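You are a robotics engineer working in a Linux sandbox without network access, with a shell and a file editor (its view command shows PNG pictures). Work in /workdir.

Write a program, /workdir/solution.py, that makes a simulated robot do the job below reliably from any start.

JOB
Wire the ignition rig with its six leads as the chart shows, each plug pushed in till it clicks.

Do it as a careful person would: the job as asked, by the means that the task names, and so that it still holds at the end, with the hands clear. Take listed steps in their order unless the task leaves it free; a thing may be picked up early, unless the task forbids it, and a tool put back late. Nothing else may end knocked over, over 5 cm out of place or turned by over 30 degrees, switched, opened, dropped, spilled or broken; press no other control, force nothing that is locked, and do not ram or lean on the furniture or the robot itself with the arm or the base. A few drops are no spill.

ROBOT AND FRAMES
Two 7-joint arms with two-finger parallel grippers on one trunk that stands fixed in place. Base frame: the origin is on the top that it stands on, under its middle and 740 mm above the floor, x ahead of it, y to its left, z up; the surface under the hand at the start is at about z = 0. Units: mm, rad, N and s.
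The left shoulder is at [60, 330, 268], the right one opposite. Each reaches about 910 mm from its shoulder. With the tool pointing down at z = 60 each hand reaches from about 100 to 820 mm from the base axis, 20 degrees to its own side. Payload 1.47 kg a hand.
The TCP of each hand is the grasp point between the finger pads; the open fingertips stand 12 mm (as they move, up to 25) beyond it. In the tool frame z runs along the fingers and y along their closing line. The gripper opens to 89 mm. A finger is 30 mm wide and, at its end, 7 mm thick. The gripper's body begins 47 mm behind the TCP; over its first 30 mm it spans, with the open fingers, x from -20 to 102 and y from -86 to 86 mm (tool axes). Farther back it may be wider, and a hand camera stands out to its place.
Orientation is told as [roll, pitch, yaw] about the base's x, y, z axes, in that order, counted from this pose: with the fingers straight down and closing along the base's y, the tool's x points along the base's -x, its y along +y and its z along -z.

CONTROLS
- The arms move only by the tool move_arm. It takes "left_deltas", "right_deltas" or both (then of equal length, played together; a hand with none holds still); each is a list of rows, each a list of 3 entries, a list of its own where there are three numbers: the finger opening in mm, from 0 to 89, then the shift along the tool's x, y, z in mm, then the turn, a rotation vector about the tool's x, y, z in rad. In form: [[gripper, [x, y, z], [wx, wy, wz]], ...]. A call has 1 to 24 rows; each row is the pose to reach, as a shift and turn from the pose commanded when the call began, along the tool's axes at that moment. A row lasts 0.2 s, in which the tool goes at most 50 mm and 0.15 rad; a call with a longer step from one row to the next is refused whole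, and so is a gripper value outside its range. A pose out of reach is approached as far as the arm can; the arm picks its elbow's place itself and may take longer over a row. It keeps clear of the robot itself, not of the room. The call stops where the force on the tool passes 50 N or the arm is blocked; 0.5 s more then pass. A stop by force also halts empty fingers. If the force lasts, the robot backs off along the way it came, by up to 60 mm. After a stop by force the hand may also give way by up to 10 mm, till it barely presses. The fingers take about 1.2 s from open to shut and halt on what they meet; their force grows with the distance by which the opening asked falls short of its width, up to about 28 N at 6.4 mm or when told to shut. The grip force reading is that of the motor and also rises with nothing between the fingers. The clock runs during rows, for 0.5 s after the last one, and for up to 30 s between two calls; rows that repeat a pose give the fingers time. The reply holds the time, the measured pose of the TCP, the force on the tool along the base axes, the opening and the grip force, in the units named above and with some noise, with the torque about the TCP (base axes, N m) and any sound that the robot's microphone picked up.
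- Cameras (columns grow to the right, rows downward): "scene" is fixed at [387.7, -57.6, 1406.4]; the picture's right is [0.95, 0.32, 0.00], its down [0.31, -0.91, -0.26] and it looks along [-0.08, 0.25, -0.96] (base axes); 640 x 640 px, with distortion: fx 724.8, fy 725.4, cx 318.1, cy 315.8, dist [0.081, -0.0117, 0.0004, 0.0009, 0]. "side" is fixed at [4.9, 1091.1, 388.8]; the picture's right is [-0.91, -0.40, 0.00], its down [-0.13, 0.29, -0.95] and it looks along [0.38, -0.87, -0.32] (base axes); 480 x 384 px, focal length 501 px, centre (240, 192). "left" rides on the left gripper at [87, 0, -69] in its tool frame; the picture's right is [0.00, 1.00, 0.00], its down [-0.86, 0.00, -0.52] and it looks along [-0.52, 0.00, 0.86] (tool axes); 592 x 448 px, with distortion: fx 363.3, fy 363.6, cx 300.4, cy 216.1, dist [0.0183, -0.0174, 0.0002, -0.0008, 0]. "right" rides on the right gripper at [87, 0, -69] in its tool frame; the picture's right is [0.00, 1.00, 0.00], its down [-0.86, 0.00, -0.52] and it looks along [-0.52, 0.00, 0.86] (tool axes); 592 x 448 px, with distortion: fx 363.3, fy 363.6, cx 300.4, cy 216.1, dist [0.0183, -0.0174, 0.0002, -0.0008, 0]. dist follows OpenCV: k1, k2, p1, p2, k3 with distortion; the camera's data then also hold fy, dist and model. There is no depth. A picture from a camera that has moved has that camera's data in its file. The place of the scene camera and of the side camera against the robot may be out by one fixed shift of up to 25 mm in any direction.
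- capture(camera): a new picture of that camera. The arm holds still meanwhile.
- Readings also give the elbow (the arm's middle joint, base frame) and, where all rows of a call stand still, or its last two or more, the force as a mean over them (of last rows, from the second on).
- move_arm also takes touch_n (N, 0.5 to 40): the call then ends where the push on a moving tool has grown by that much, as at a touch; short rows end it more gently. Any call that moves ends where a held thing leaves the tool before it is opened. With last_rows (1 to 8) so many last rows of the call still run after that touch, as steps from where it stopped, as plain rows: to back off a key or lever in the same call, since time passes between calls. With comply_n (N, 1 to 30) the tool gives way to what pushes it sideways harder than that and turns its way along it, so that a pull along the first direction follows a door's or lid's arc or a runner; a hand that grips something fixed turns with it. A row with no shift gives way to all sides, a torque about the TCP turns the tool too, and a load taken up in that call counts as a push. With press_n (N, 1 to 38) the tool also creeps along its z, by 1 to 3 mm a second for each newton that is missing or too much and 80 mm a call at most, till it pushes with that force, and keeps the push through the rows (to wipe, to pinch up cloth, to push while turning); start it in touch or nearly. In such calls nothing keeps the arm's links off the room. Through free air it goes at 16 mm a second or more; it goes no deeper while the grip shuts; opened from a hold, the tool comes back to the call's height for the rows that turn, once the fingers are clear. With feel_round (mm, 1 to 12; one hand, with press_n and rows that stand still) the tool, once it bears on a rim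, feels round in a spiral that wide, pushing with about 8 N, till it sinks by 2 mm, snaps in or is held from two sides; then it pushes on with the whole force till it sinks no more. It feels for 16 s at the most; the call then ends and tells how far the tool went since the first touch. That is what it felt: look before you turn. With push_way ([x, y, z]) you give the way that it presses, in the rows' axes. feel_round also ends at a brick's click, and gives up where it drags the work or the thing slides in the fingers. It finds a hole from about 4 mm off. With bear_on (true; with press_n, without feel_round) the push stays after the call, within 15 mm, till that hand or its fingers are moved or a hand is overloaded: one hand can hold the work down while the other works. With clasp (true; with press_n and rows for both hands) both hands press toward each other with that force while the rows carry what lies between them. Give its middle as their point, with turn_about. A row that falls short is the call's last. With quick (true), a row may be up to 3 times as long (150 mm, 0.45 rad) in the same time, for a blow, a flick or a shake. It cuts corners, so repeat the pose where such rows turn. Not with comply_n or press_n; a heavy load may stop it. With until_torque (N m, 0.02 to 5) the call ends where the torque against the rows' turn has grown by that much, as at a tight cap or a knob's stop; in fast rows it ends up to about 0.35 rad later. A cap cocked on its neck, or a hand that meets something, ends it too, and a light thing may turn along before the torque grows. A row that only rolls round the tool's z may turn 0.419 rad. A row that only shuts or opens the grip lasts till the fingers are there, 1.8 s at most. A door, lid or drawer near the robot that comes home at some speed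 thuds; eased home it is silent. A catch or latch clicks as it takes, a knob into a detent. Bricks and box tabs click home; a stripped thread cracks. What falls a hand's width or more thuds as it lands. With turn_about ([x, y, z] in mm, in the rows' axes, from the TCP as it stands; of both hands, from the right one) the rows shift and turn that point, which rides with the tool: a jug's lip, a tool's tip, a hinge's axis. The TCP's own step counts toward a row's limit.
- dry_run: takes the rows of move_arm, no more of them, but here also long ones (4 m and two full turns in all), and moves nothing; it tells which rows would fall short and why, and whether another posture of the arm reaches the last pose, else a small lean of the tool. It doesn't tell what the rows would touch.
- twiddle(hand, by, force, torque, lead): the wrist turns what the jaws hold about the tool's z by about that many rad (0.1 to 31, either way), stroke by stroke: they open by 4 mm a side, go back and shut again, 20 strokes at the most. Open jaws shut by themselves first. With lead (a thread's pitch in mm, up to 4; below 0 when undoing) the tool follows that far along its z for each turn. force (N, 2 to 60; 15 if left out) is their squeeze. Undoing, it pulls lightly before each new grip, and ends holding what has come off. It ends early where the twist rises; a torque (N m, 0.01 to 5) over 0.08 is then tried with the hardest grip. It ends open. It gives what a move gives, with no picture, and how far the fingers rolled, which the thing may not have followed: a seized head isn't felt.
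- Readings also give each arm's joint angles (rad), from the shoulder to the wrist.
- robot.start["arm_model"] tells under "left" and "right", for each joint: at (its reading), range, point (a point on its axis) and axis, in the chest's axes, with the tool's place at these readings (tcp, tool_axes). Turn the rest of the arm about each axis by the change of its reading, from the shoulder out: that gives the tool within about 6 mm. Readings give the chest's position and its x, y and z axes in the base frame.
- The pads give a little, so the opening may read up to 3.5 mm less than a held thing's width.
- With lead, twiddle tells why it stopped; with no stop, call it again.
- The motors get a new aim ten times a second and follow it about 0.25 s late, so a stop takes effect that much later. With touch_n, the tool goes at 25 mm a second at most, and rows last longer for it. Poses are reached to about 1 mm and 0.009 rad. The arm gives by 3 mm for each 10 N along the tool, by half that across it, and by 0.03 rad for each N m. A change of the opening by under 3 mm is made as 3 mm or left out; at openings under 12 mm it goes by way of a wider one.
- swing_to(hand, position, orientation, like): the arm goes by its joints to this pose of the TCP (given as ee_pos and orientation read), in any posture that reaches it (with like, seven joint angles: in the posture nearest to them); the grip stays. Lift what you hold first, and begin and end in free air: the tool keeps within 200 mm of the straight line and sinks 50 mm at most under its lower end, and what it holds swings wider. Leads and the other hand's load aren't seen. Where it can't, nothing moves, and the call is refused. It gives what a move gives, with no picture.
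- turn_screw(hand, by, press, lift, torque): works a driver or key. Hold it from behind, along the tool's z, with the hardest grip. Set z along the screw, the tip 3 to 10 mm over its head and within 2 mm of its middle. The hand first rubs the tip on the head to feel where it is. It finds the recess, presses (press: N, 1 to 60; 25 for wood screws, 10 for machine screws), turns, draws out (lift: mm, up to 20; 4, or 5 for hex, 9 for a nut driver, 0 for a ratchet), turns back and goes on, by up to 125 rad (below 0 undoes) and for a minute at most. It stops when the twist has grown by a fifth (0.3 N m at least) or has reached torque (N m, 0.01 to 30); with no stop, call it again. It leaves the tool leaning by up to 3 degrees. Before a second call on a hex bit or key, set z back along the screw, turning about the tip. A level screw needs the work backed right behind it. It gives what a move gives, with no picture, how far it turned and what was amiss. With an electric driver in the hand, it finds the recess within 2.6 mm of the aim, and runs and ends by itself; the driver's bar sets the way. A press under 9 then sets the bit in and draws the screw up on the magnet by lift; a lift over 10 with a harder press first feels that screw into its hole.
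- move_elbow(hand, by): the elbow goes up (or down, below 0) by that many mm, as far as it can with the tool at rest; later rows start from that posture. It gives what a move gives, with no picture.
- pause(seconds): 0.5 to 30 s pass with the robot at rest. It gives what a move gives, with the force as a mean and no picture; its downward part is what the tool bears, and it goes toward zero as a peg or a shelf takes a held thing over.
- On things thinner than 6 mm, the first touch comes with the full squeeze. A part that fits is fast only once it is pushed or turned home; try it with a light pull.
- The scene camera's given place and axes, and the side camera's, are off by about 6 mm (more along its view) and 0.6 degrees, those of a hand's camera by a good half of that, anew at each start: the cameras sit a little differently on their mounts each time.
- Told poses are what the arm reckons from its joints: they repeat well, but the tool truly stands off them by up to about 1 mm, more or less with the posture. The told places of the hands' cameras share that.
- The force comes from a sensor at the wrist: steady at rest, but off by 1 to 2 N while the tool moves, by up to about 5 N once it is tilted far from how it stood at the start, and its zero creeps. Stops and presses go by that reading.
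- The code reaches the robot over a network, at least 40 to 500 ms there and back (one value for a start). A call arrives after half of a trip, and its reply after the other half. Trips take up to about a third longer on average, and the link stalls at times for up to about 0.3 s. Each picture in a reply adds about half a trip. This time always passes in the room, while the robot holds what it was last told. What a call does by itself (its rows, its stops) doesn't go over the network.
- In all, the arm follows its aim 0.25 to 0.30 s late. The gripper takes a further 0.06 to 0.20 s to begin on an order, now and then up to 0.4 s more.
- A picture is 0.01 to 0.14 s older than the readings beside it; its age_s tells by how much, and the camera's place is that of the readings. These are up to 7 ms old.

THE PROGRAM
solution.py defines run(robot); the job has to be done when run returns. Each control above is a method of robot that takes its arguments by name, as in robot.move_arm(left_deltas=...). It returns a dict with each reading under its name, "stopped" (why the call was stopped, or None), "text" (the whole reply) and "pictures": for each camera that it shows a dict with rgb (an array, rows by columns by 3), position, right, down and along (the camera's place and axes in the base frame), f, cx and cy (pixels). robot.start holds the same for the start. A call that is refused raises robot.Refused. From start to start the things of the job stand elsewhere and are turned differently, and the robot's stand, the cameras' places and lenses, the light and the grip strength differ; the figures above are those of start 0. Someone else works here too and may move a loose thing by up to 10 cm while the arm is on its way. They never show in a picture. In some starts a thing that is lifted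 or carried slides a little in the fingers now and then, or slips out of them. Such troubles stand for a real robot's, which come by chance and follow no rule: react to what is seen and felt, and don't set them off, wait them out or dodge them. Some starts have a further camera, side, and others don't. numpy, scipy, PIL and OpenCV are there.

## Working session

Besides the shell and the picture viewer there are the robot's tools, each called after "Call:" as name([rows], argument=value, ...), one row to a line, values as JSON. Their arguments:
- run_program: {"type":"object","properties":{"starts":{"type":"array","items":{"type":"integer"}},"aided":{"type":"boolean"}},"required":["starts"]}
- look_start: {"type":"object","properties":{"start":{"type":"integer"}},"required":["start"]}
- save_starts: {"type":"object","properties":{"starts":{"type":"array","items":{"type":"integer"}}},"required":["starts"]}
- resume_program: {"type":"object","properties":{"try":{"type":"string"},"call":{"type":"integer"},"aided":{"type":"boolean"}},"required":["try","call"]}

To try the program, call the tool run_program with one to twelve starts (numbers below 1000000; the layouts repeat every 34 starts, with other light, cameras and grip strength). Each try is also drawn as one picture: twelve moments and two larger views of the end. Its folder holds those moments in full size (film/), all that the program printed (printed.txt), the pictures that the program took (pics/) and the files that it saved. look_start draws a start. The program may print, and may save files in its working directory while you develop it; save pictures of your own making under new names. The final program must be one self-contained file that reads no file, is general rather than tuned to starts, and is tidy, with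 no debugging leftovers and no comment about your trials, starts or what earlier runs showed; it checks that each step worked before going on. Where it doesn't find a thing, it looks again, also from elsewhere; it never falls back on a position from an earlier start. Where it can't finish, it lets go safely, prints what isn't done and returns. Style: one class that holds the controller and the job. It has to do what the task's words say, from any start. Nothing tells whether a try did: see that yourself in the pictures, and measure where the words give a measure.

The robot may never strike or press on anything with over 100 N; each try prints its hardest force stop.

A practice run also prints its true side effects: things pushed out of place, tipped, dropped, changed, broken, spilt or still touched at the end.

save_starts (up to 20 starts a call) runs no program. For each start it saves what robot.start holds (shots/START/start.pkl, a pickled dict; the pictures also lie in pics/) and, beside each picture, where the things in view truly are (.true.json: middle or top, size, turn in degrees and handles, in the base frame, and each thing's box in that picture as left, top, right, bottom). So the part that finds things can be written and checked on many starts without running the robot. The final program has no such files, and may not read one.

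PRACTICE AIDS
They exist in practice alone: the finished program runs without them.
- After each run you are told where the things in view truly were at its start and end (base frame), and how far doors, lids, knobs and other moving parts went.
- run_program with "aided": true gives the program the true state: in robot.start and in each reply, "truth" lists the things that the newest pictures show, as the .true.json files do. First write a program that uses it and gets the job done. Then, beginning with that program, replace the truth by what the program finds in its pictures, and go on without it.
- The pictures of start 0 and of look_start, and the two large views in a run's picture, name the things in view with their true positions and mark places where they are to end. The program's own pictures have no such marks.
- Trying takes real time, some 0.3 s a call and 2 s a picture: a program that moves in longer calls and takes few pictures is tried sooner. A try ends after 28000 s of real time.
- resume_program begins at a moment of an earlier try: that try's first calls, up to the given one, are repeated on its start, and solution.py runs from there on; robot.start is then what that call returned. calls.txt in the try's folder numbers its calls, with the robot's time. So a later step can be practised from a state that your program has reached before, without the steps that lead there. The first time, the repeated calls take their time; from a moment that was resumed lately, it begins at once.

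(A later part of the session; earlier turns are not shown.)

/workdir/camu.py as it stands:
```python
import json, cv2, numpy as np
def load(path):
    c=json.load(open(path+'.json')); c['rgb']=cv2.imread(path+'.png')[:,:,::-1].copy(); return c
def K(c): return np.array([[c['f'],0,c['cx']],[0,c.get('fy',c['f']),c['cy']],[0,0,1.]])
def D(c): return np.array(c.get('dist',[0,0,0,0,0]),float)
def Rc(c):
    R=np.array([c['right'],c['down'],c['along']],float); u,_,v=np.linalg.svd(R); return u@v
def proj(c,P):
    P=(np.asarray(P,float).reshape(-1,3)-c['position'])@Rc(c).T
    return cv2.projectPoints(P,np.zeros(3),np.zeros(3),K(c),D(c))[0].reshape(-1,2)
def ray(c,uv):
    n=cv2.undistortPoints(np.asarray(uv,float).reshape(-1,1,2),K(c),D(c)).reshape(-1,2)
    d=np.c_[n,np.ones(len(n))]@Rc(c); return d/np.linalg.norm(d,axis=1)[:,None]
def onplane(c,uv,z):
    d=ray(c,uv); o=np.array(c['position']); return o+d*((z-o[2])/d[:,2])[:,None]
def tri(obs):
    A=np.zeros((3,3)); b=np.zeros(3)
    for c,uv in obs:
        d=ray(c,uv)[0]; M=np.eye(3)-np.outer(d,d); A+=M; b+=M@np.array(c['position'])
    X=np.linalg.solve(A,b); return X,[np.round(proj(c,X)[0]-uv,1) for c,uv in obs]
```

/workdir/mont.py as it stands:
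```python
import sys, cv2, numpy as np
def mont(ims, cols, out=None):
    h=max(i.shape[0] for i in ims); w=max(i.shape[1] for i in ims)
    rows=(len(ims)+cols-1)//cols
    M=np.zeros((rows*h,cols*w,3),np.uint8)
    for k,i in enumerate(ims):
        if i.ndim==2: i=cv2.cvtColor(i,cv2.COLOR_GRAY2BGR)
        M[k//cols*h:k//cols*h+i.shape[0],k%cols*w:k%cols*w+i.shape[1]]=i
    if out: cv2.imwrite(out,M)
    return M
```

View /workdir/v/a.png

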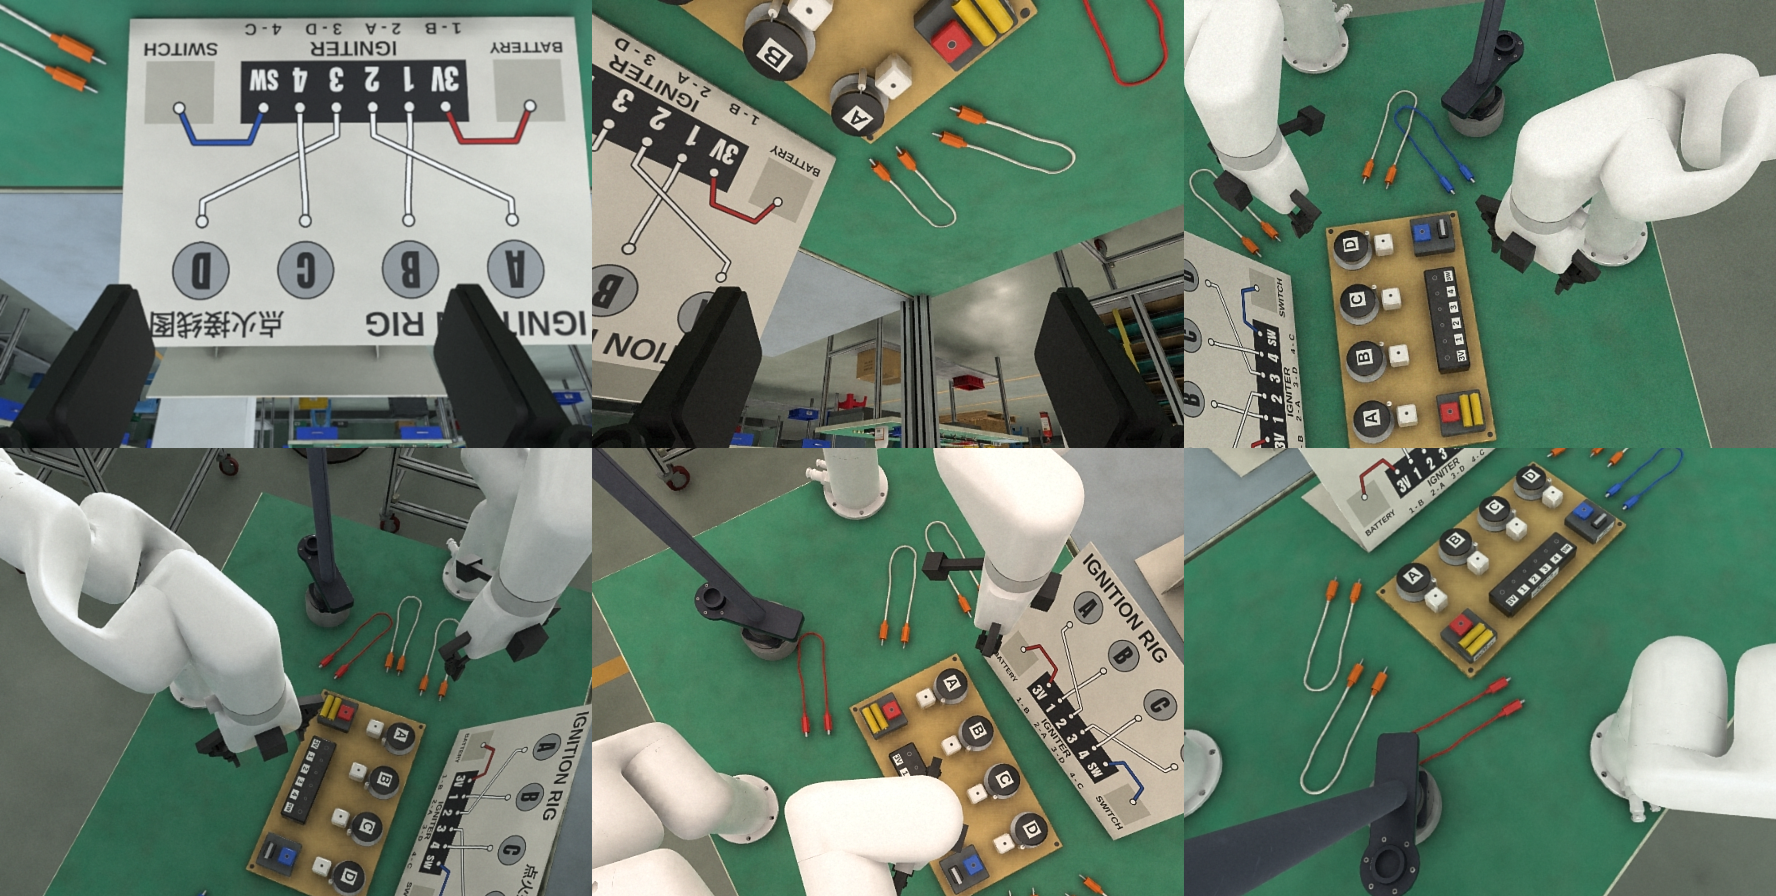

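```bash
cd /workdir; ls; ls runs src; cat src/p0_head.py src/p1_core.py src/p2_rig.py
```

```text
ba0.py
base.py
camu.py
dev.py
exp.py
kin.py
mont.py
pics
rigs.pkl
runs
shots
solution.py
src
start0
t_col.py
t_dim.py
t_fit.py
t_ik.py
t_plug.py
t_rig.py
v
runs:
003_start0
004_start0
005_start0
006_start10
006_start16
006_start31
006_start5

src:
p0_head.py
p1_core.py
p2_rig.py
p3_plugs.py
"""Wires the ignition rig as its chart shows.

Lengths are in mm, angles in rad, forces in N. The rig's frame has X toward the
chart, Y toward the battery and z up from the table.
"""
import itertools
from types import SimpleNamespace as Item

import cv2
import numpy as np
from scipy.optimize import least_squares
from scipy.spatial.transform import Rotation

HANDS = ("left", "right")
UP = np.array([0.0, 0.0, 1.0])
TOOL_AT_REST = np.diag([-1.0, 1.0, -1.0])
CAMERA_IN_TOOL = np.array([87.0, 0.0, -69.0])
FINGER_END = 25.2
FINGER_HALF = 15.0

# The rig: sockets (X, Y), all with their mouths at one height.
MOUTH_Z = 41.0
SOCKETS = {
    "A": (19, 150), "B": (19, 50), "C": (19, -50), "D": (19, -150),
    "3V": (-57, 70), "1": (-57, 42), "2": (-57, 14), "3": (-57, -14),
    "4": (-57, -42), "SW": (-57, -70),
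    "battery": (-48, 157.5), "switch": (-48, -157.5),
}
CYLINDER_X, CYLINDER_Z = 73.0, 44.0
LABEL_X = -80.0
SCREW = (106.0, 196.0, 11.0)


# A plug, along its axis from the front face of its body toward the pin.
PLUG_RADIUS, BODY_LENGTH, BOOT_END = 6.5, 28.0, 36.8
PIN_LENGTH = {"orange": 14.0, "red": 9.0, "blue": 9.0}
CORD_LENGTH = 350.0


class Wiring:
    """The two arms, what their cameras have found, and the job itself."""

    def __init__(self, robot):
        self.robot = robot
        self.state = robot.start
        self.mount = {name: np.zeros(6) for name in HANDS}
        self.rig = None

    # ------------------------------------------------------------ geometry

    @staticmethod
    def unit(v):
        v = np.asarray(v, float)
        return v / np.maximum(np.linalg.norm(v, axis=-1, keepdims=True), 1e-9)

    @staticmethod
    def turn(rotvec):
        return Rotation.from_rotvec(rotvec).as_matrix()

    @staticmethod
    def heading(angle):
        return np.array([np.cos(angle), np.sin(angle), 0.0])

    def from_rig(self, points, rig=None):
        rig = self.rig if rig is None else rig
        return np.asarray(points, float) @ self.turn(UP * rig[3]).T + rig[:3]

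    def to_rig(self, points):
        return (np.asarray(points, float) - self.rig[:3]) @ self.turn(UP * self.rig[3])

    def mouth(self, socket):
        return self.from_rig([*SOCKETS[socket], MOUTH_Z])

    # ------------------------------------------------------------- cameras

    def make_view(self, name, picture):
        u, _, vt = np.linalg.svd(np.array([picture[k] for k in ("right", "down", "along")], float))
        return Item(name=name, rgb=np.asarray(picture["rgb"], np.float32), told_axes=u @ vt,
                    told_eye=np.array(picture["position"], float),
                    focal=np.array([picture["f"], picture.get("fy", picture["f"])], float),
                    centre=np.array([picture["cx"], picture["cy"]], float),
                    dist=np.array(picture.get("dist", np.zeros(5)), float), maps={})

    def placed(self, view, mount=None):
        """The camera's true place and axes (as rows), with its mount's error taken out."""
        mount = self.mount.get(view.name, np.zeros(6)) if mount is None else mount
        return view.told_eye + mount[:3] @ view.told_axes, self.turn(mount[3:]).T @ view.told_axes

    def project(self, view, points, mount=None):
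        eye, axes = self.placed(view, mount)
        p = (np.asarray(points, float) - eye) @ axes.T
        depth = np.maximum(p[..., 2], 1.0)
        x, y = np.clip(p[..., 0] / depth, -1.5, 1.5), np.clip(p[..., 1] / depth, -1.5, 1.5)
        k1, k2, p1, p2, k3 = view.dist
        r2 = x * x + y * y
        radial = 1 + r2 * (k1 + r2 * (k2 + r2 * k3))
        return np.stack([x * radial + 2 * p1 * x * y + p2 * (r2 + 2 * x * x),
                         y * radial + p1 * (r2 + 2 * y * y) + 2 * p2 * x * y], -1) * view.focal + view.centre

    def rays(self, view, pixels):
        k = np.array([[view.focal[0], 0, view.centre[0]], [0, view.focal[1], view.centre[1]], [0, 0, 1]])
        flat = cv2.undistortPoints(np.asarray(pixels, float).reshape(-1, 1, 2), k, view.dist).reshape(-1, 2)
        return self.unit(np.c_[flat, np.ones(len(flat))] @ self.placed(view)[1])

    @staticmethod
    def sample(image, pixels, outside=0.0):
        """The image's values at these pixels, interpolated."""
        h, w = image.shape[:2]
        u, v = pixels[..., 0], pixels[..., 1]
        inside = (u >= 0) & (u < w - 1) & (v >= 0) & (v < h - 1)
        u, v = np.where(inside, u, 0), np.where(inside, v, 0)
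        i, j = v.astype(np.intp), u.astype(np.intp)
        a, b = u - j, v - i
        if image.ndim == 3:
            a, b, inside = a[..., None], b[..., None], inside[..., None]
        value = ((image[i, j] * (1 - a) + image[i, j + 1] * a) * (1 - b)
                 + (image[i + 1, j] * (1 - a) + image[i + 1, j + 1] * a) * b)
        return np.where(inside, value, outside)

    @staticmethod
    def lattice(origin, first, second, half_first, half_second, step):
        """A grid of points on a plane; rows run along first, columns along second."""
        i = np.arange(-round(half_first / step), round(half_first / step) + 1) * step
        j = np.arange(-round(half_second / step), round(half_second / step) + 1) * step
        return np.asarray(origin) + i[:, None, None] * np.asarray(first) + j[None, :, None] * np.asarray(second)

    @staticmethod
    def peak(scores):
        """The highest score and its place (row, column) from the middle, to a part of a cell."""
        i, j = np.unravel_index(np.argmax(scores), scores.shape)
        if not (0 < i < scores.shape[0] - 1 and 0 < j < scores.shape[1] - 1):
            return 0.0, np.zeros(2)
        parts = [0.5 * (a - c) / min(a - 2 * b + c, -1e-9) for a, b, c in (scores[i - 1:i + 2, j], scores[i, j - 1:j + 2])]
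        return scores[i, j], np.array([i, j]) + parts - (np.array(scores.shape) - 1) / 2

    # ------------------------------------------------------------- the rig

    @staticmethod
    def rig_picture(x, y):
        """How the rig looks from above, at these places in its frame."""
        def box(cx, cy, hx, hy):
            return (abs(x - cx) < hx) & (abs(y - cy) < hy)

        image = np.zeros(x.shape + (3,), np.float32) + (55, 130, 95)
        image[box(0, 0, 114, 204)] = (190, 155, 80)
        image[box(-64, 0, 25, 86) | box(-62, 150, 38, 32) | box(-62, -150, 38, 32)] = (55, 57, 60)
        image[box(LABEL_X, 0, 6, 80)] = (140, 140, 140)
        image[box(-78, 156, 15, 25)] = (205, 170, 35)
        image[box(*SOCKETS["battery"], 13, 13)] = (195, 50, 55)
        image[box(*SOCKETS["switch"], 13, 13)] = (45, 85, 195)
        for name in "ABCD":
            cx, cy = SOCKETS[name]
            image[np.hypot(x - CYLINDER_X, y - cy) < 28] = (45, 45, 45)
            image[box(CYLINDER_X, cy, 12, 12)] = (180, 180, 180)
            image[box(cx, cy, 13, 13)] = (235, 235, 230)
        return image

    def search_rig(self, view, step=6.0):
        """The rig's likeliest pose in one picture, with the match's score."""
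        def channels(rgb):
            r, g, b = np.moveaxis(rgb, -1, 0)
            return np.float32(np.dstack([(r + g + b) / 4, r - g, (r + g) / 2 - b]))

        points = self.lattice([420, 0, MOUTH_Z - 5], [1, 0, 0], [0, 1, 0], 600, 840, step)
        ground = self.sample(cv2.GaussianBlur(view.rgb, (0, 0), 1.5), self.project(view, points), np.nan)
        seen = ~np.isnan(ground[..., 0])
        if seen.sum() < 500:
            return 0.0, None
        ground[~seen] = np.median(ground[seen], axis=0)
        ground = channels(ground)
        best = (0.0, None)
        for yaw in np.radians(np.arange(-90, 91, 5)):
            reach = abs(self.turn(UP * yaw)) @ [120, 210, 0]
            local = self.lattice([0, 0, 0], [1, 0, 0], [0, 1, 0], reach[0], reach[1], step) @ self.turn(UP * yaw)
            pattern = cv2.GaussianBlur(channels(self.rig_picture(local[..., 0], local[..., 1])), (0, 0), 0.8)
            score, cell = self.peak(cv2.matchTemplate(ground, pattern, cv2.TM_CCOEFF_NORMED))
            if score > best[0]:
                best = (score, np.array([420 + cell[0] * step, cell[1] * step, 0.0, yaw]))
        return best

    @staticmethod
    def rig_marks():
        """The rig's small marks: place, half size of the pattern, and its brightness at (x, y)."""
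        def disc(radius):
            return lambda x, y: np.clip((np.hypot(x, y) - radius) * 2, -1, 1)

        def ring(radius):
            return lambda x, y: np.exp(-((np.hypot(x, y) - radius) / 0.7) ** 2)

        def label(hx, hy):
            return lambda x, y: np.where((abs(x) < hx - 2) & (abs(y) < hy - 2), 0.3,
                                         np.clip(np.minimum(hx - abs(x), hy - abs(y)) * 2, -1, 1))

        marks = {}
        for name, (x, y) in SOCKETS.items():
            if name in "ABCD":
                marks[name] = ((x, y, MOUTH_Z), 5.5, disc(2.4))
                marks["cylinder " + name] = ((CYLINDER_X, y, CYLINDER_Z), 18, label(12, 12))
            else:
                marks[name] = ((x, y, MOUTH_Z), 5.5, ring(2.7 if name.isdigit() else 3.6))
                if abs(y) < 100:
                    marks["label " + name] = ((LABEL_X, y, MOUTH_Z), 11, label(6.5, 9.3))
        for sx, sy in itertools.product((-1, 1), repeat=2):
            marks[f"screw {sx} {sy}"] = ((sx * SCREW[0], sy * SCREW[1], SCREW[2]), 6, disc(4))
        return marks

    def find_mark(self, view, mark, reach, least=0.6):
        """Where a mark of the rig is in the picture, or None."""
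        place, half, brightness = mark
        step = max(0.35, reach / 25)
        local = self.lattice([0, 0, 0], [1, 0, 0], [0, 1, 0], half, half, step)
        pattern = cv2.GaussianBlur(np.float32(brightness(local[..., 0], local[..., 1])), (0, 0), 0.5 / step)
        points = self.from_rig(self.lattice(place, [1, 0, 0], [0, 1, 0], half + reach, half + reach, step))
        patch = self.sample(view.rgb[..., 1], self.project(view, points), np.nan)
        if np.isnan(patch).any():
            return None
        score, cell = self.peak(cv2.matchTemplate(np.float32(patch), pattern, cv2.TM_CCOEFF_NORMED))
        if score < least:
            return None
        return self.project(view, self.from_rig(np.array(place) + [cell[0] * step, cell[1] * step, 0]))

    def fit_rig(self, views):
        """Fits the rig's pose and the mounts of the hands' cameras to the marks in these views.

        Returns the number of marks that agree with the fit."""
        marks = self.rig_marks()
        names = [name for name in HANDS if any(view.name == name for view in views)]
        agreeing = 0
        for reach in (22, 5, 2):
            sightings = []
            for view in views:
                found = [(mark[0], self.find_mark(view, mark, reach)) for name, mark in marks.items()
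                         if reach < 10 or name.startswith("cylinder")]
                found = [(place, pixel) for place, pixel in found if pixel is not None]
                if found:
                    sightings.append((view, *map(np.array, zip(*found))))
            if not sightings:
                return 0

            def misses(x):
                mounts = dict(zip(names, x[4:].reshape(-1, 6)))
                errors = [(self.project(view, self.from_rig(places, x[:4]), mounts[view.name]) - pixels).ravel()
                          for view, places, pixels in sightings]
                priors = [mount / [6, 6, 6, 0.012, 0.012, 0.012] for mount in mounts.values()]
                return np.concatenate(errors + priors + [[x[2] / 1.5]])

            guess = np.concatenate([self.rig] + [self.mount[name] for name in names])
            fit = least_squares(misses, guess, loss="soft_l1", f_scale=max(0.5, reach / 8), x_scale="jac")
            self.rig = fit.x[:4]
            self.mount.update(zip(names, fit.x[4:].reshape(-1, 6)))
            errors = np.linalg.norm(fit.fun[:-1 - 6 * len(names)].reshape(-1, 2), axis=1)
            agreeing = int((errors < 1.5).sum())
            self.fit_errors, self.fit_sightings = errors, sightings
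        return agreeing
```

```bash
cd /workdir; cat src/p3_plugs.py; cat dev.py; cat kin.py base.py
```

```text
    # ----------------------------------------------------------- the plugs

    def colour_maps(self, view, colour):
        """Where the picture has this colour, how strongly, and where nothing can be told."""
        if colour in view.maps:
            return view.maps[colour]
        r, g, b = np.moveaxis(cv2.GaussianBlur(view.rgb, (0, 0), 0.7), -1, 0)
        hue = (g - b) / np.maximum(r - b, 1)
        if colour == "blue":
            mask = (b - r > 0.42 * b + 6) & (b - g > 0.22 * b + 4)
            strength = view.rgb[..., 2] - 0.5 * view.rgb[..., 0] - 0.5 * view.rgb[..., 1]
        else:
            mask = (r - g > 0.3 * r + 4) & ((hue > 0.18) & (hue < 0.56) if colour == "orange" else abs(hue) < 0.18)
            strength = view.rgb[..., 0] - view.rgb[..., 1]
        known = np.ones(mask.shape, np.uint8)
        if view.name in HANDS:
            known[self.finger_zone(view) & (np.maximum(g, b) < 95) & (abs(r - g) < 14) & (abs(b - g) < 14)] = 0
        if colour != "orange":
            x, y = SOCKETS["battery" if colour == "red" else "switch"]
            corners = list(itertools.product((x - 14.5, x + 14.5), (y - 14.5, y + 14.5), (26, MOUTH_Z + 0.5)))
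            cv2.fillConvexPoly(known, cv2.convexHull(np.int32(self.project(view, self.from_rig(corners)).round())), 0)
        solid = cv2.morphologyEx(np.uint8(mask), cv2.MORPH_CLOSE, np.ones((3, 3), np.uint8))
        view.maps[colour] = Item(mask=np.float32(mask), strength=strength, known=np.float32(known),
                                 depth=cv2.distanceTransform(solid, cv2.DIST_L2, 5))
        return view.maps[colour]

    @staticmethod
    def finger_zone(view):
        zone = np.zeros(view.rgb.shape[:2], bool)
        zone[int(view.centre[1] + 0.11 * view.focal[1]):] = True
        return zone

    def across(self, axis):
        """Two unit vectors square to an axis; the first is level."""
        side = np.cross(UP, axis)
        side = self.unit(side if np.linalg.norm(side) > 0.02 else np.cross([1, 0, 0], axis))
        return side, np.cross(axis, side)

    @staticmethod
    def plug_parts(faceted):
        """The corners of a plug's body and of its boot, as (along, side, up)."""
        def ring(along, radius, count):
            angle = (np.arange(count) + 0.5) * 2 * np.pi / count
            return np.c_[np.full(count, along), radius * np.cos(angle), radius * np.sin(angle)]

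        radius, count = (PLUG_RADIUS / np.cos(np.pi / 8), 8) if faceted else (6.9, 16)
        return (np.r_[ring(0, radius, count), ring(-BODY_LENGTH, radius, count)],
                np.r_[ring(-BODY_LENGTH, 4.0, 16), ring(-BOOT_END, 2.75, 16)])

    def outline_edges(self, view, colour, front, frame, faceted, reach):
        """Pairs points of a plug's outline with the colour edges near them in the picture.

        Returns the points in the plug's frame, their normals, the edges' pixels and the
        number of points that were looked for."""
        maps = self.colour_maps(view, colour)
        points, normals, hulls = [], [], []
        for corners in self.plug_parts(faceted):
            pixels = self.project(view, front + corners @ frame)
            order = cv2.convexHull(np.float32(pixels), returnPoints=False).ravel()
            for i, j in zip(order, np.roll(order, -1)):
                step = pixels[j] - pixels[i]
                normal = self.unit([step[1], -step[0]])
                normal *= np.sign(normal @ (pixels[i] - pixels.mean(0)))
                count = int(round(np.linalg.norm(step) / 2))
                for t in (np.arange(count) + 0.5) / max(count, 1):
                    point = corners[i] + t * (corners[j] - corners[i])
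                    if not hulls or cv2.pointPolygonTest(hulls[0], tuple(pixels[i] + t * step), True) < -2:
                        points.append(point)
                        normals.append(normal)
            hulls.append(np.float32(pixels[order]))
        if not points:
            return np.zeros((0, 3)), np.zeros((0, 2)), np.zeros((0, 2)), 0
        points, normals = np.array(points), np.array(normals)
        pixels = self.project(view, front + points @ frame)
        offsets = np.arange(-reach - 2, reach + 2.01, 0.5)
        lines = pixels[:, None] + offsets[:, None] * normals[:, None]
        strength, mask = self.sample(maps.strength, lines), self.sample(maps.mask, lines)
        drop = (strength[:, 2:-6] - strength[:, 6:-2]) * (mask[:, :-8] > 0.5) * (mask[:, 8:] < 0.5)
        best = np.argmax(drop, axis=1)
        window = np.take_along_axis(strength, best[:, None] + np.arange(9), axis=1)
        slope = np.maximum(-np.diff(window, axis=1), 0) ** 2
        offset = offsets[best] + (slope @ (np.arange(8) + 0.5)) * 0.5 / np.maximum(slope.sum(1), 1e-6)
        visible = self.sample(maps.known, pixels - 1.5 * normals) > 0.5
        good = (drop.max(1) > 10) & visible
        return points[good], normals[good], (pixels + offset[:, None] * normals)[good], int(visible.sum())

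    def fit_plug(self, views, colour, front, axis, side=None, trust=(8.0, 0.5)):
        """Fits a plug's outline to the pictures, from a guess that is good to about trust (mm, rad).

        With side (the normal of a flat that is known) the eight flats are modelled, else a cylinder."""
        first = self.across(axis)[0] if side is None else self.unit(side - (side @ axis) * axis)
        guess = np.array([axis, first, np.cross(axis, first)])
        middle = front - axis * BODY_LENGTH / 2
        weights = np.r_[np.full(3, 1 / trust[0]), np.full(2, 1 / trust[1]), 3.0]

        def pose(x):
            frame = guess @ self.turn(x[3:5] @ guess[1:]).T
            return middle + x[:3] + frame[0] * BODY_LENGTH / 2, frame

        def misses(x):
            place, frame = pose(x)
            errors = [((self.project(view, place + points @ frame) - pixels) * normals).sum(1) + x[5]
                      for view, (points, normals, pixels, _) in zip(views, edges)]
            return np.concatenate(errors + [x * weights])

        x = np.zeros(6)
        for reach in (5, 3, 1.5):
            edges = [self.outline_edges(view, colour, *pose(x), side is not None, reach) for view in views]
            for _ in range(4):
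                errors = misses(x)
                slopes = np.stack([(misses(x + step) - errors) / 1e-3 for step in np.eye(6) * 1e-3], 1)
                weight = np.r_[1 / (1 + (errors[:-6] / (0.35 * reach)) ** 2), np.ones(6)]
                x = x - np.linalg.solve(slopes.T @ (slopes * weight[:, None]), slopes.T @ (errors * weight))
        close = abs(misses(x)[:-6]) < 1.0
        hits = [part.sum() for part in np.split(close, np.cumsum([len(e[0]) for e in edges])[:-1])]
        shares = sorted((hit / e[3] for hit, e in zip(hits, edges) if e[3] >= 15), reverse=True)
        place, frame = pose(x)
        return Item(colour=colour, front=place, axis=frame[0], views=len(shares),
                    support=float(np.mean(shares[:max(2, len(shares) - 1)])) if shares else 0.0)

    def plug_guesses(self, views, colour, seed):
        """The likeliest (front, axis) of a plug that has this point inside its body."""
        axes = np.array([np.cos(pitch) * self.heading(angle) - np.sin(pitch) * UP
                         for pitch in np.radians([-50, -25, 0, 20, 40, 60, 75, 88])
                         for angle in np.linspace(0, 2 * np.pi, max(1, int(26 * np.cos(pitch))), endpoint=False)])
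        shifts = np.arange(5.0, 24, 3)
        fronts = (seed + shifts[:, None, None] * axes).reshape(-1, 3)
        axes = np.tile(axes, (len(shifts), 1))
        along, radius = np.array([-2.5, -7, -14, -21, -26, -33]), np.array([2.5, 5.5, 5.5, 5.5, 3.5, 2.7])
        score = np.zeros(len(axes))
        for view in views:
            maps, sight = self.colour_maps(view, colour), seed - self.placed(view)[0]
            scale = view.focal[0] / np.linalg.norm(sight)
            pixels = self.project(view, fronts[:, None] + along[:, None] * axes[:, None])
            inside = np.minimum(self.sample(maps.depth, pixels) / (radius * scale), 1).mean(1)
            side = self.unit(np.cross(axes, sight))
            ahead = np.cross(self.unit(sight), side)
            bulge = 7 * abs(axes @ self.unit(sight))[:, None]
            rim = [fronts + s * axes + sign * 9.5 * side for s in (-4, -14, -24) for sign in (-1, 1)]
            rim += [fronts + (bulge + 3) * ahead + sign * 3 * side for sign in (-1, 0, 1)]
            rim += [fronts - BODY_LENGTH * axes - (bulge + 4) * ahead + sign * 6 * side for sign in (-1, 1)]
            outside = self.sample(maps.mask * maps.known, self.project(view, np.stack(rim, 1))).mean(1)
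            score += inside - outside
        lowest = np.minimum(fronts[:, 2], fronts[:, 2] - BODY_LENGTH * axes[:, 2])
        score -= 0.1 * np.maximum(4 - lowest, 0)
        guesses = []
        for i in np.argsort(-score)[:200]:
            if len(guesses) < 3 and score[i] > score.max() - 0.5 and all(axes[i] @ axis < 0.8 for _, axis in guesses):
                guesses.append((fronts[i], axes[i]))
        return guesses

    def plug_seeds(self, views, colour):
        """Points that lie well inside this colour in two pictures or more, the best first."""
        heights = np.r_[6.5:170:3.0]
        points = []
        for view in views:
            maps, eye = self.colour_maps(view, colour), self.placed(view)[0]
            depth = maps.depth * maps.known
            ridge = (depth >= cv2.dilate(depth, np.ones((3, 3))) - 0.5) & (depth > 2.8 * view.focal[0] / eye[2])
            pixels = np.argwhere(ridge)[:, ::-1]
            if len(pixels):
                pixels = pixels[np.unique(pixels // 4, axis=0, return_index=True)[1]]
                rays = self.rays(view, pixels)
                rays = rays[rays[:, 2] < -0.3]
                points.append((eye + rays[:, None] * ((heights - eye[2]) / rays[:, 2:])[..., None]).reshape(-1, 3))
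        if not points:
            return np.zeros((0, 3))
        points = np.concatenate(points)
        points = points[(abs(self.to_rig(points)[:, :2]) < (560, 640)).all(1)]
        votes, score = np.zeros(len(points)), -points[:, 2] / 600
        for view in views:
            maps, pixels = self.colour_maps(view, colour), self.project(view, points)
            size = self.sample(maps.depth, pixels) * np.linalg.norm(points - self.placed(view)[0], axis=1) / view.focal[0]
            known = self.sample(maps.known, pixels) > 0.5
            votes += known & (size > 3)
            score += np.where(known, np.minimum(size / 6.5, 1) - 0.4, 0)
        keep = (votes >= 2) & (score > 0.25)
        return points[keep][np.argsort(-score[keep])]

    def find_plugs(self, views, colour):
        """All plugs of this colour that two or more of the pictures show."""
        seeds, plugs = self.plug_seeds(views, colour), []
        for _ in range(14):
            if not len(seeds):
                break
            seed = seeds[0]
            fits = [self.fit_plug(views, colour, *guess) for guess in self.plug_guesses(views, colour, seed)]
            fits = [fit for fit in fits if fit.views >= 2 and fit.support > 0.5 and self.middle(fit)[2] > 2
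                    and all(np.linalg.norm(self.middle(fit) - self.middle(other)) > 10 for other in plugs)]
            spent = np.linalg.norm(seeds - seed, axis=1) < 8
            if fits:
                plugs.append(max(fits, key=lambda fit: fit.support))
                covered = sum(self.covers(view, plugs[-1], seeds).astype(int) for view in views)
                spent |= covered >= 2
            seeds = seeds[~spent]
        return plugs

    def covers(self, view, plug, points):
        """Which of the points lie on the plug as this view sees them."""
        ends = self.project(view, [plug.front, plug.front - plug.axis * BOOT_END])
        span, offset = ends[1] - ends[0], self.project(view, points) - ends[0]
        miss = offset - np.clip(offset @ span / max(span @ span, 1e-6), 0, 1)[:, None] * span
        return np.linalg.norm(miss, axis=1) < 6 * view.focal[0] / np.linalg.norm(plug.front - self.placed(view)[0])

    @staticmethod
    def middle(plug):
        return plug.front - plug.axis * BODY_LENGTH / 2

import glob,pickle,json,time,sys,re,numpy as np,cv2
from camu import load
from mont import mont
def source(): return ''.join(open(f).read() for f in sorted(glob.glob('/workdir/src/p*.py')))
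exec(compile(source(),'src_all','exec'))
class Fake:
    class Refused(Exception): pass
    def __init__(s,n): s.start=pickle.load(open(f'/workdir/shots/{n}/start.pkl','rb'))
def offline(n): return Wiring(Fake(n))
def pics(w,run,cam='*'):
    out={}
    for f in sorted(glob.glob(f'/workdir/runs/{run}/pics/*_{cam}.png')):
        k=f.split('/')[-1][:-4]; out[k]=w.make_view(k.split('_')[1],load(f[:-4]))
    return out
np.set_printoptions(precision=2,suppress=True,linewidth=200)
import numpy as np
from scipy.spatial.transform import Rotation as Rot
def rod(a,t):
    K=np.array([[0,-a[2],a[1]],[a[2],0,-a[0]],[-a[1],a[0],0]]); return np.eye(3)+np.sin(t)*K+(1-np.cos(t))*K@K
class Kin:
    def __init__(s,start,h):
        m=start['arm_model'][h]; c=np.array(start['chest position'])
        s.at=np.array(m['at']); s.lo,s.hi=np.array(m['range']).T
        s.pt=np.array(m['point'])+c; s.ax=np.array(m['axis']); s.ax/=np.linalg.norm(s.ax,axis=1)[:,None]
        s.tcp=np.array(m['tcp'])+c; s.R=np.array(m['tool_axes']).T
    def fk(s,q):
        R=np.eye(3); t=np.zeros(3); P=[];A=[]
        for i in range(7):
            P.append(R@s.pt[i]+t); A.append(R@s.ax[i])
            Ri=rod(s.ax[i],q[i]-s.at[i]); t=t+R@(s.pt[i]-Ri@s.pt[i]); R=R@Ri
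        return R@s.tcp+t,R@s.R,np.array(P),np.array(A)
    def ik(s,q,p,R,it=60):
        q=np.array(q,float)
        for _ in range(it):
            p0,Ra,P,A=s.fk(q)
            e=np.r_[(p-p0)/300,Rot.from_matrix(R@Ra.T).as_rotvec()]
            if np.linalg.norm(e)<1e-3: return q,True
            J=np.vstack([np.cross(A,p0-P).T/300,A.T])
            dq=J.T@np.linalg.solve(J@J.T+1e-3*np.eye(6),e)
            dq*=min(1,.4/np.abs(dq).max()); q=np.clip(q+dq,s.lo,s.hi)
        return q,False
    def margin(s,q): return np.minimum(q-s.lo,s.hi-q).min()
    def solutions(s,p,R,n=40,seed=0):
        rng=np.random.default_rng(seed); out=[]
        for _ in range(n):
            q,ok=s.ik(rng.uniform([-1.5,-1,-1,.5,-2,-1,-2.5],[1.5,1,1,2.8,2,2.5,2.5]),p,R)
            if ok: out.append(q)
        return sorted(out,key=lambda q:-s.fk(q)[2][3][2]/300-min(s.margin(q),.6)+.3*abs(q[2]))
import time, pickle, os
import numpy as np, cv2
from scipy.spatial.transform import Rotation as Rot, Slerp
R0=np.diag([-1.,1,-1])
def pose_of(r,h):
    return np.array(r[h+'_ee_pos'],float), Rot.from_euler('xyz',r[h+'_orientation']).as_matrix()@R0
def rpy(R): return Rot.from_matrix(R@R0).as_euler('xyz')
def tool(yaw,tilt=0):
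    """tool x (camera side) points to azimuth yaw; tilt>0 raises the camera side"""
    x=np.array([np.cos(yaw),np.sin(yaw),0]); z=np.array([0,0,-1.])
    x2=np.cos(tilt)*x-np.sin(tilt)*z; z2=np.cos(tilt)*z+np.sin(tilt)*x
    return np.column_stack([x2,np.cross(z2,x2),z2])
class Bot:
    def __init__(s,robot):
        s.r=robot; s.last=robot.start; s.cmd={h:pose_of(robot.start,h) for h in('left','right')}; s.grip={h:s.last[h+'_gripper_width'] for h in ('left','right')}; s.n=0
    def call(s,name,**kw):
        t=time.time(); r=getattr(s.r,name)(**kw); s.last=r if 'left_ee_pos' in r else s.last
        print('##',name,'real %.1f'%(time.time()-t),'t',r.get('time'),'stop',r.get('stopped'),list(r.get('pictures',{})))
        return r
    def go(s,h,p=None,R=None,g=None,step=40,astep=.13,hold=0,**kw):
        p0,Ra=s.cmd[h]; p=p0 if p is None else np.array(p,float); R=Ra if R is None else R
        if g is not None: s.grip[h]=g
        w=Rot.from_matrix(Ra.T@R).as_rotvec()
        n=max(1,int(np.ceil(max(np.linalg.norm(p-p0)/step,np.linalg.norm(w)/astep))))
        P=[(p0+(p-p0)*k/n,Ra@Rot.from_rotvec(w*k/n).as_matrix()) for k in range(1,n+1)]+[(p,R)]*hold
        while P:
            c,P=P[:24],P[24:]; pa,Rb=s.cmd[h]
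            rows=[[float(min(89,s.grip[h])),(Rb.T@(a-pa)).tolist(),Rot.from_matrix(Rb.T@b).as_rotvec().tolist()] for a,b in c]
            r=s.call('move_arm',**{h+'_deltas':rows},**kw)
            s.cmd[h]=c[-1]
            if r['stopped']: s.cmd[h]=pose_of(r,h); break
        m=pose_of(r,h)
        if np.linalg.norm(m[0]-s.cmd[h][0])>4: print('SHORT',[l for l in r['text'].split('\n') if not l.startswith(('left_','right_','chest','time'))]); s.cmd[h]=m
        print('  at',m[0],'err',np.round(m[0]-p,1),np.round(np.degrees(Rot.from_matrix(m[1]@R.T).as_rotvec()),2),'F',r[h+'_wrist_force'],'T',r[h+'_wrist_torque'],'w',r[h+'_gripper_width'],r[h+'_grasp_force'],'q',r[h+'_joint angles'])
        return r
    def swing(s,h,p,R,like=None):
        if like is None: like=Kin(s.r.start,h).solutions(np.array(p,float),R)[0]
        kw={} if like is None else {'like':list(map(float,like))}
        r=s.call('swing_to',hand=h,position=list(map(float,p)),orientation=rpy(R).tolist(),**kw)
        s.cmd[h]=(np.array(p,float),R); print('  at',r[h+'_ee_pos'],r[h+'_orientation'],r[h+'_joint angles']); return r
    def snap(s,c,name=None):
        r=s.call('capture',camera=c); s.n+=1
        pickle.dump(r,open(f'cap_{name or s.n}.pkl','wb')); return r

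def extra(r): print('   >',[l for l in r['text'].split('\n') if not l.startswith(('left_','right_','chest','time'))])
```

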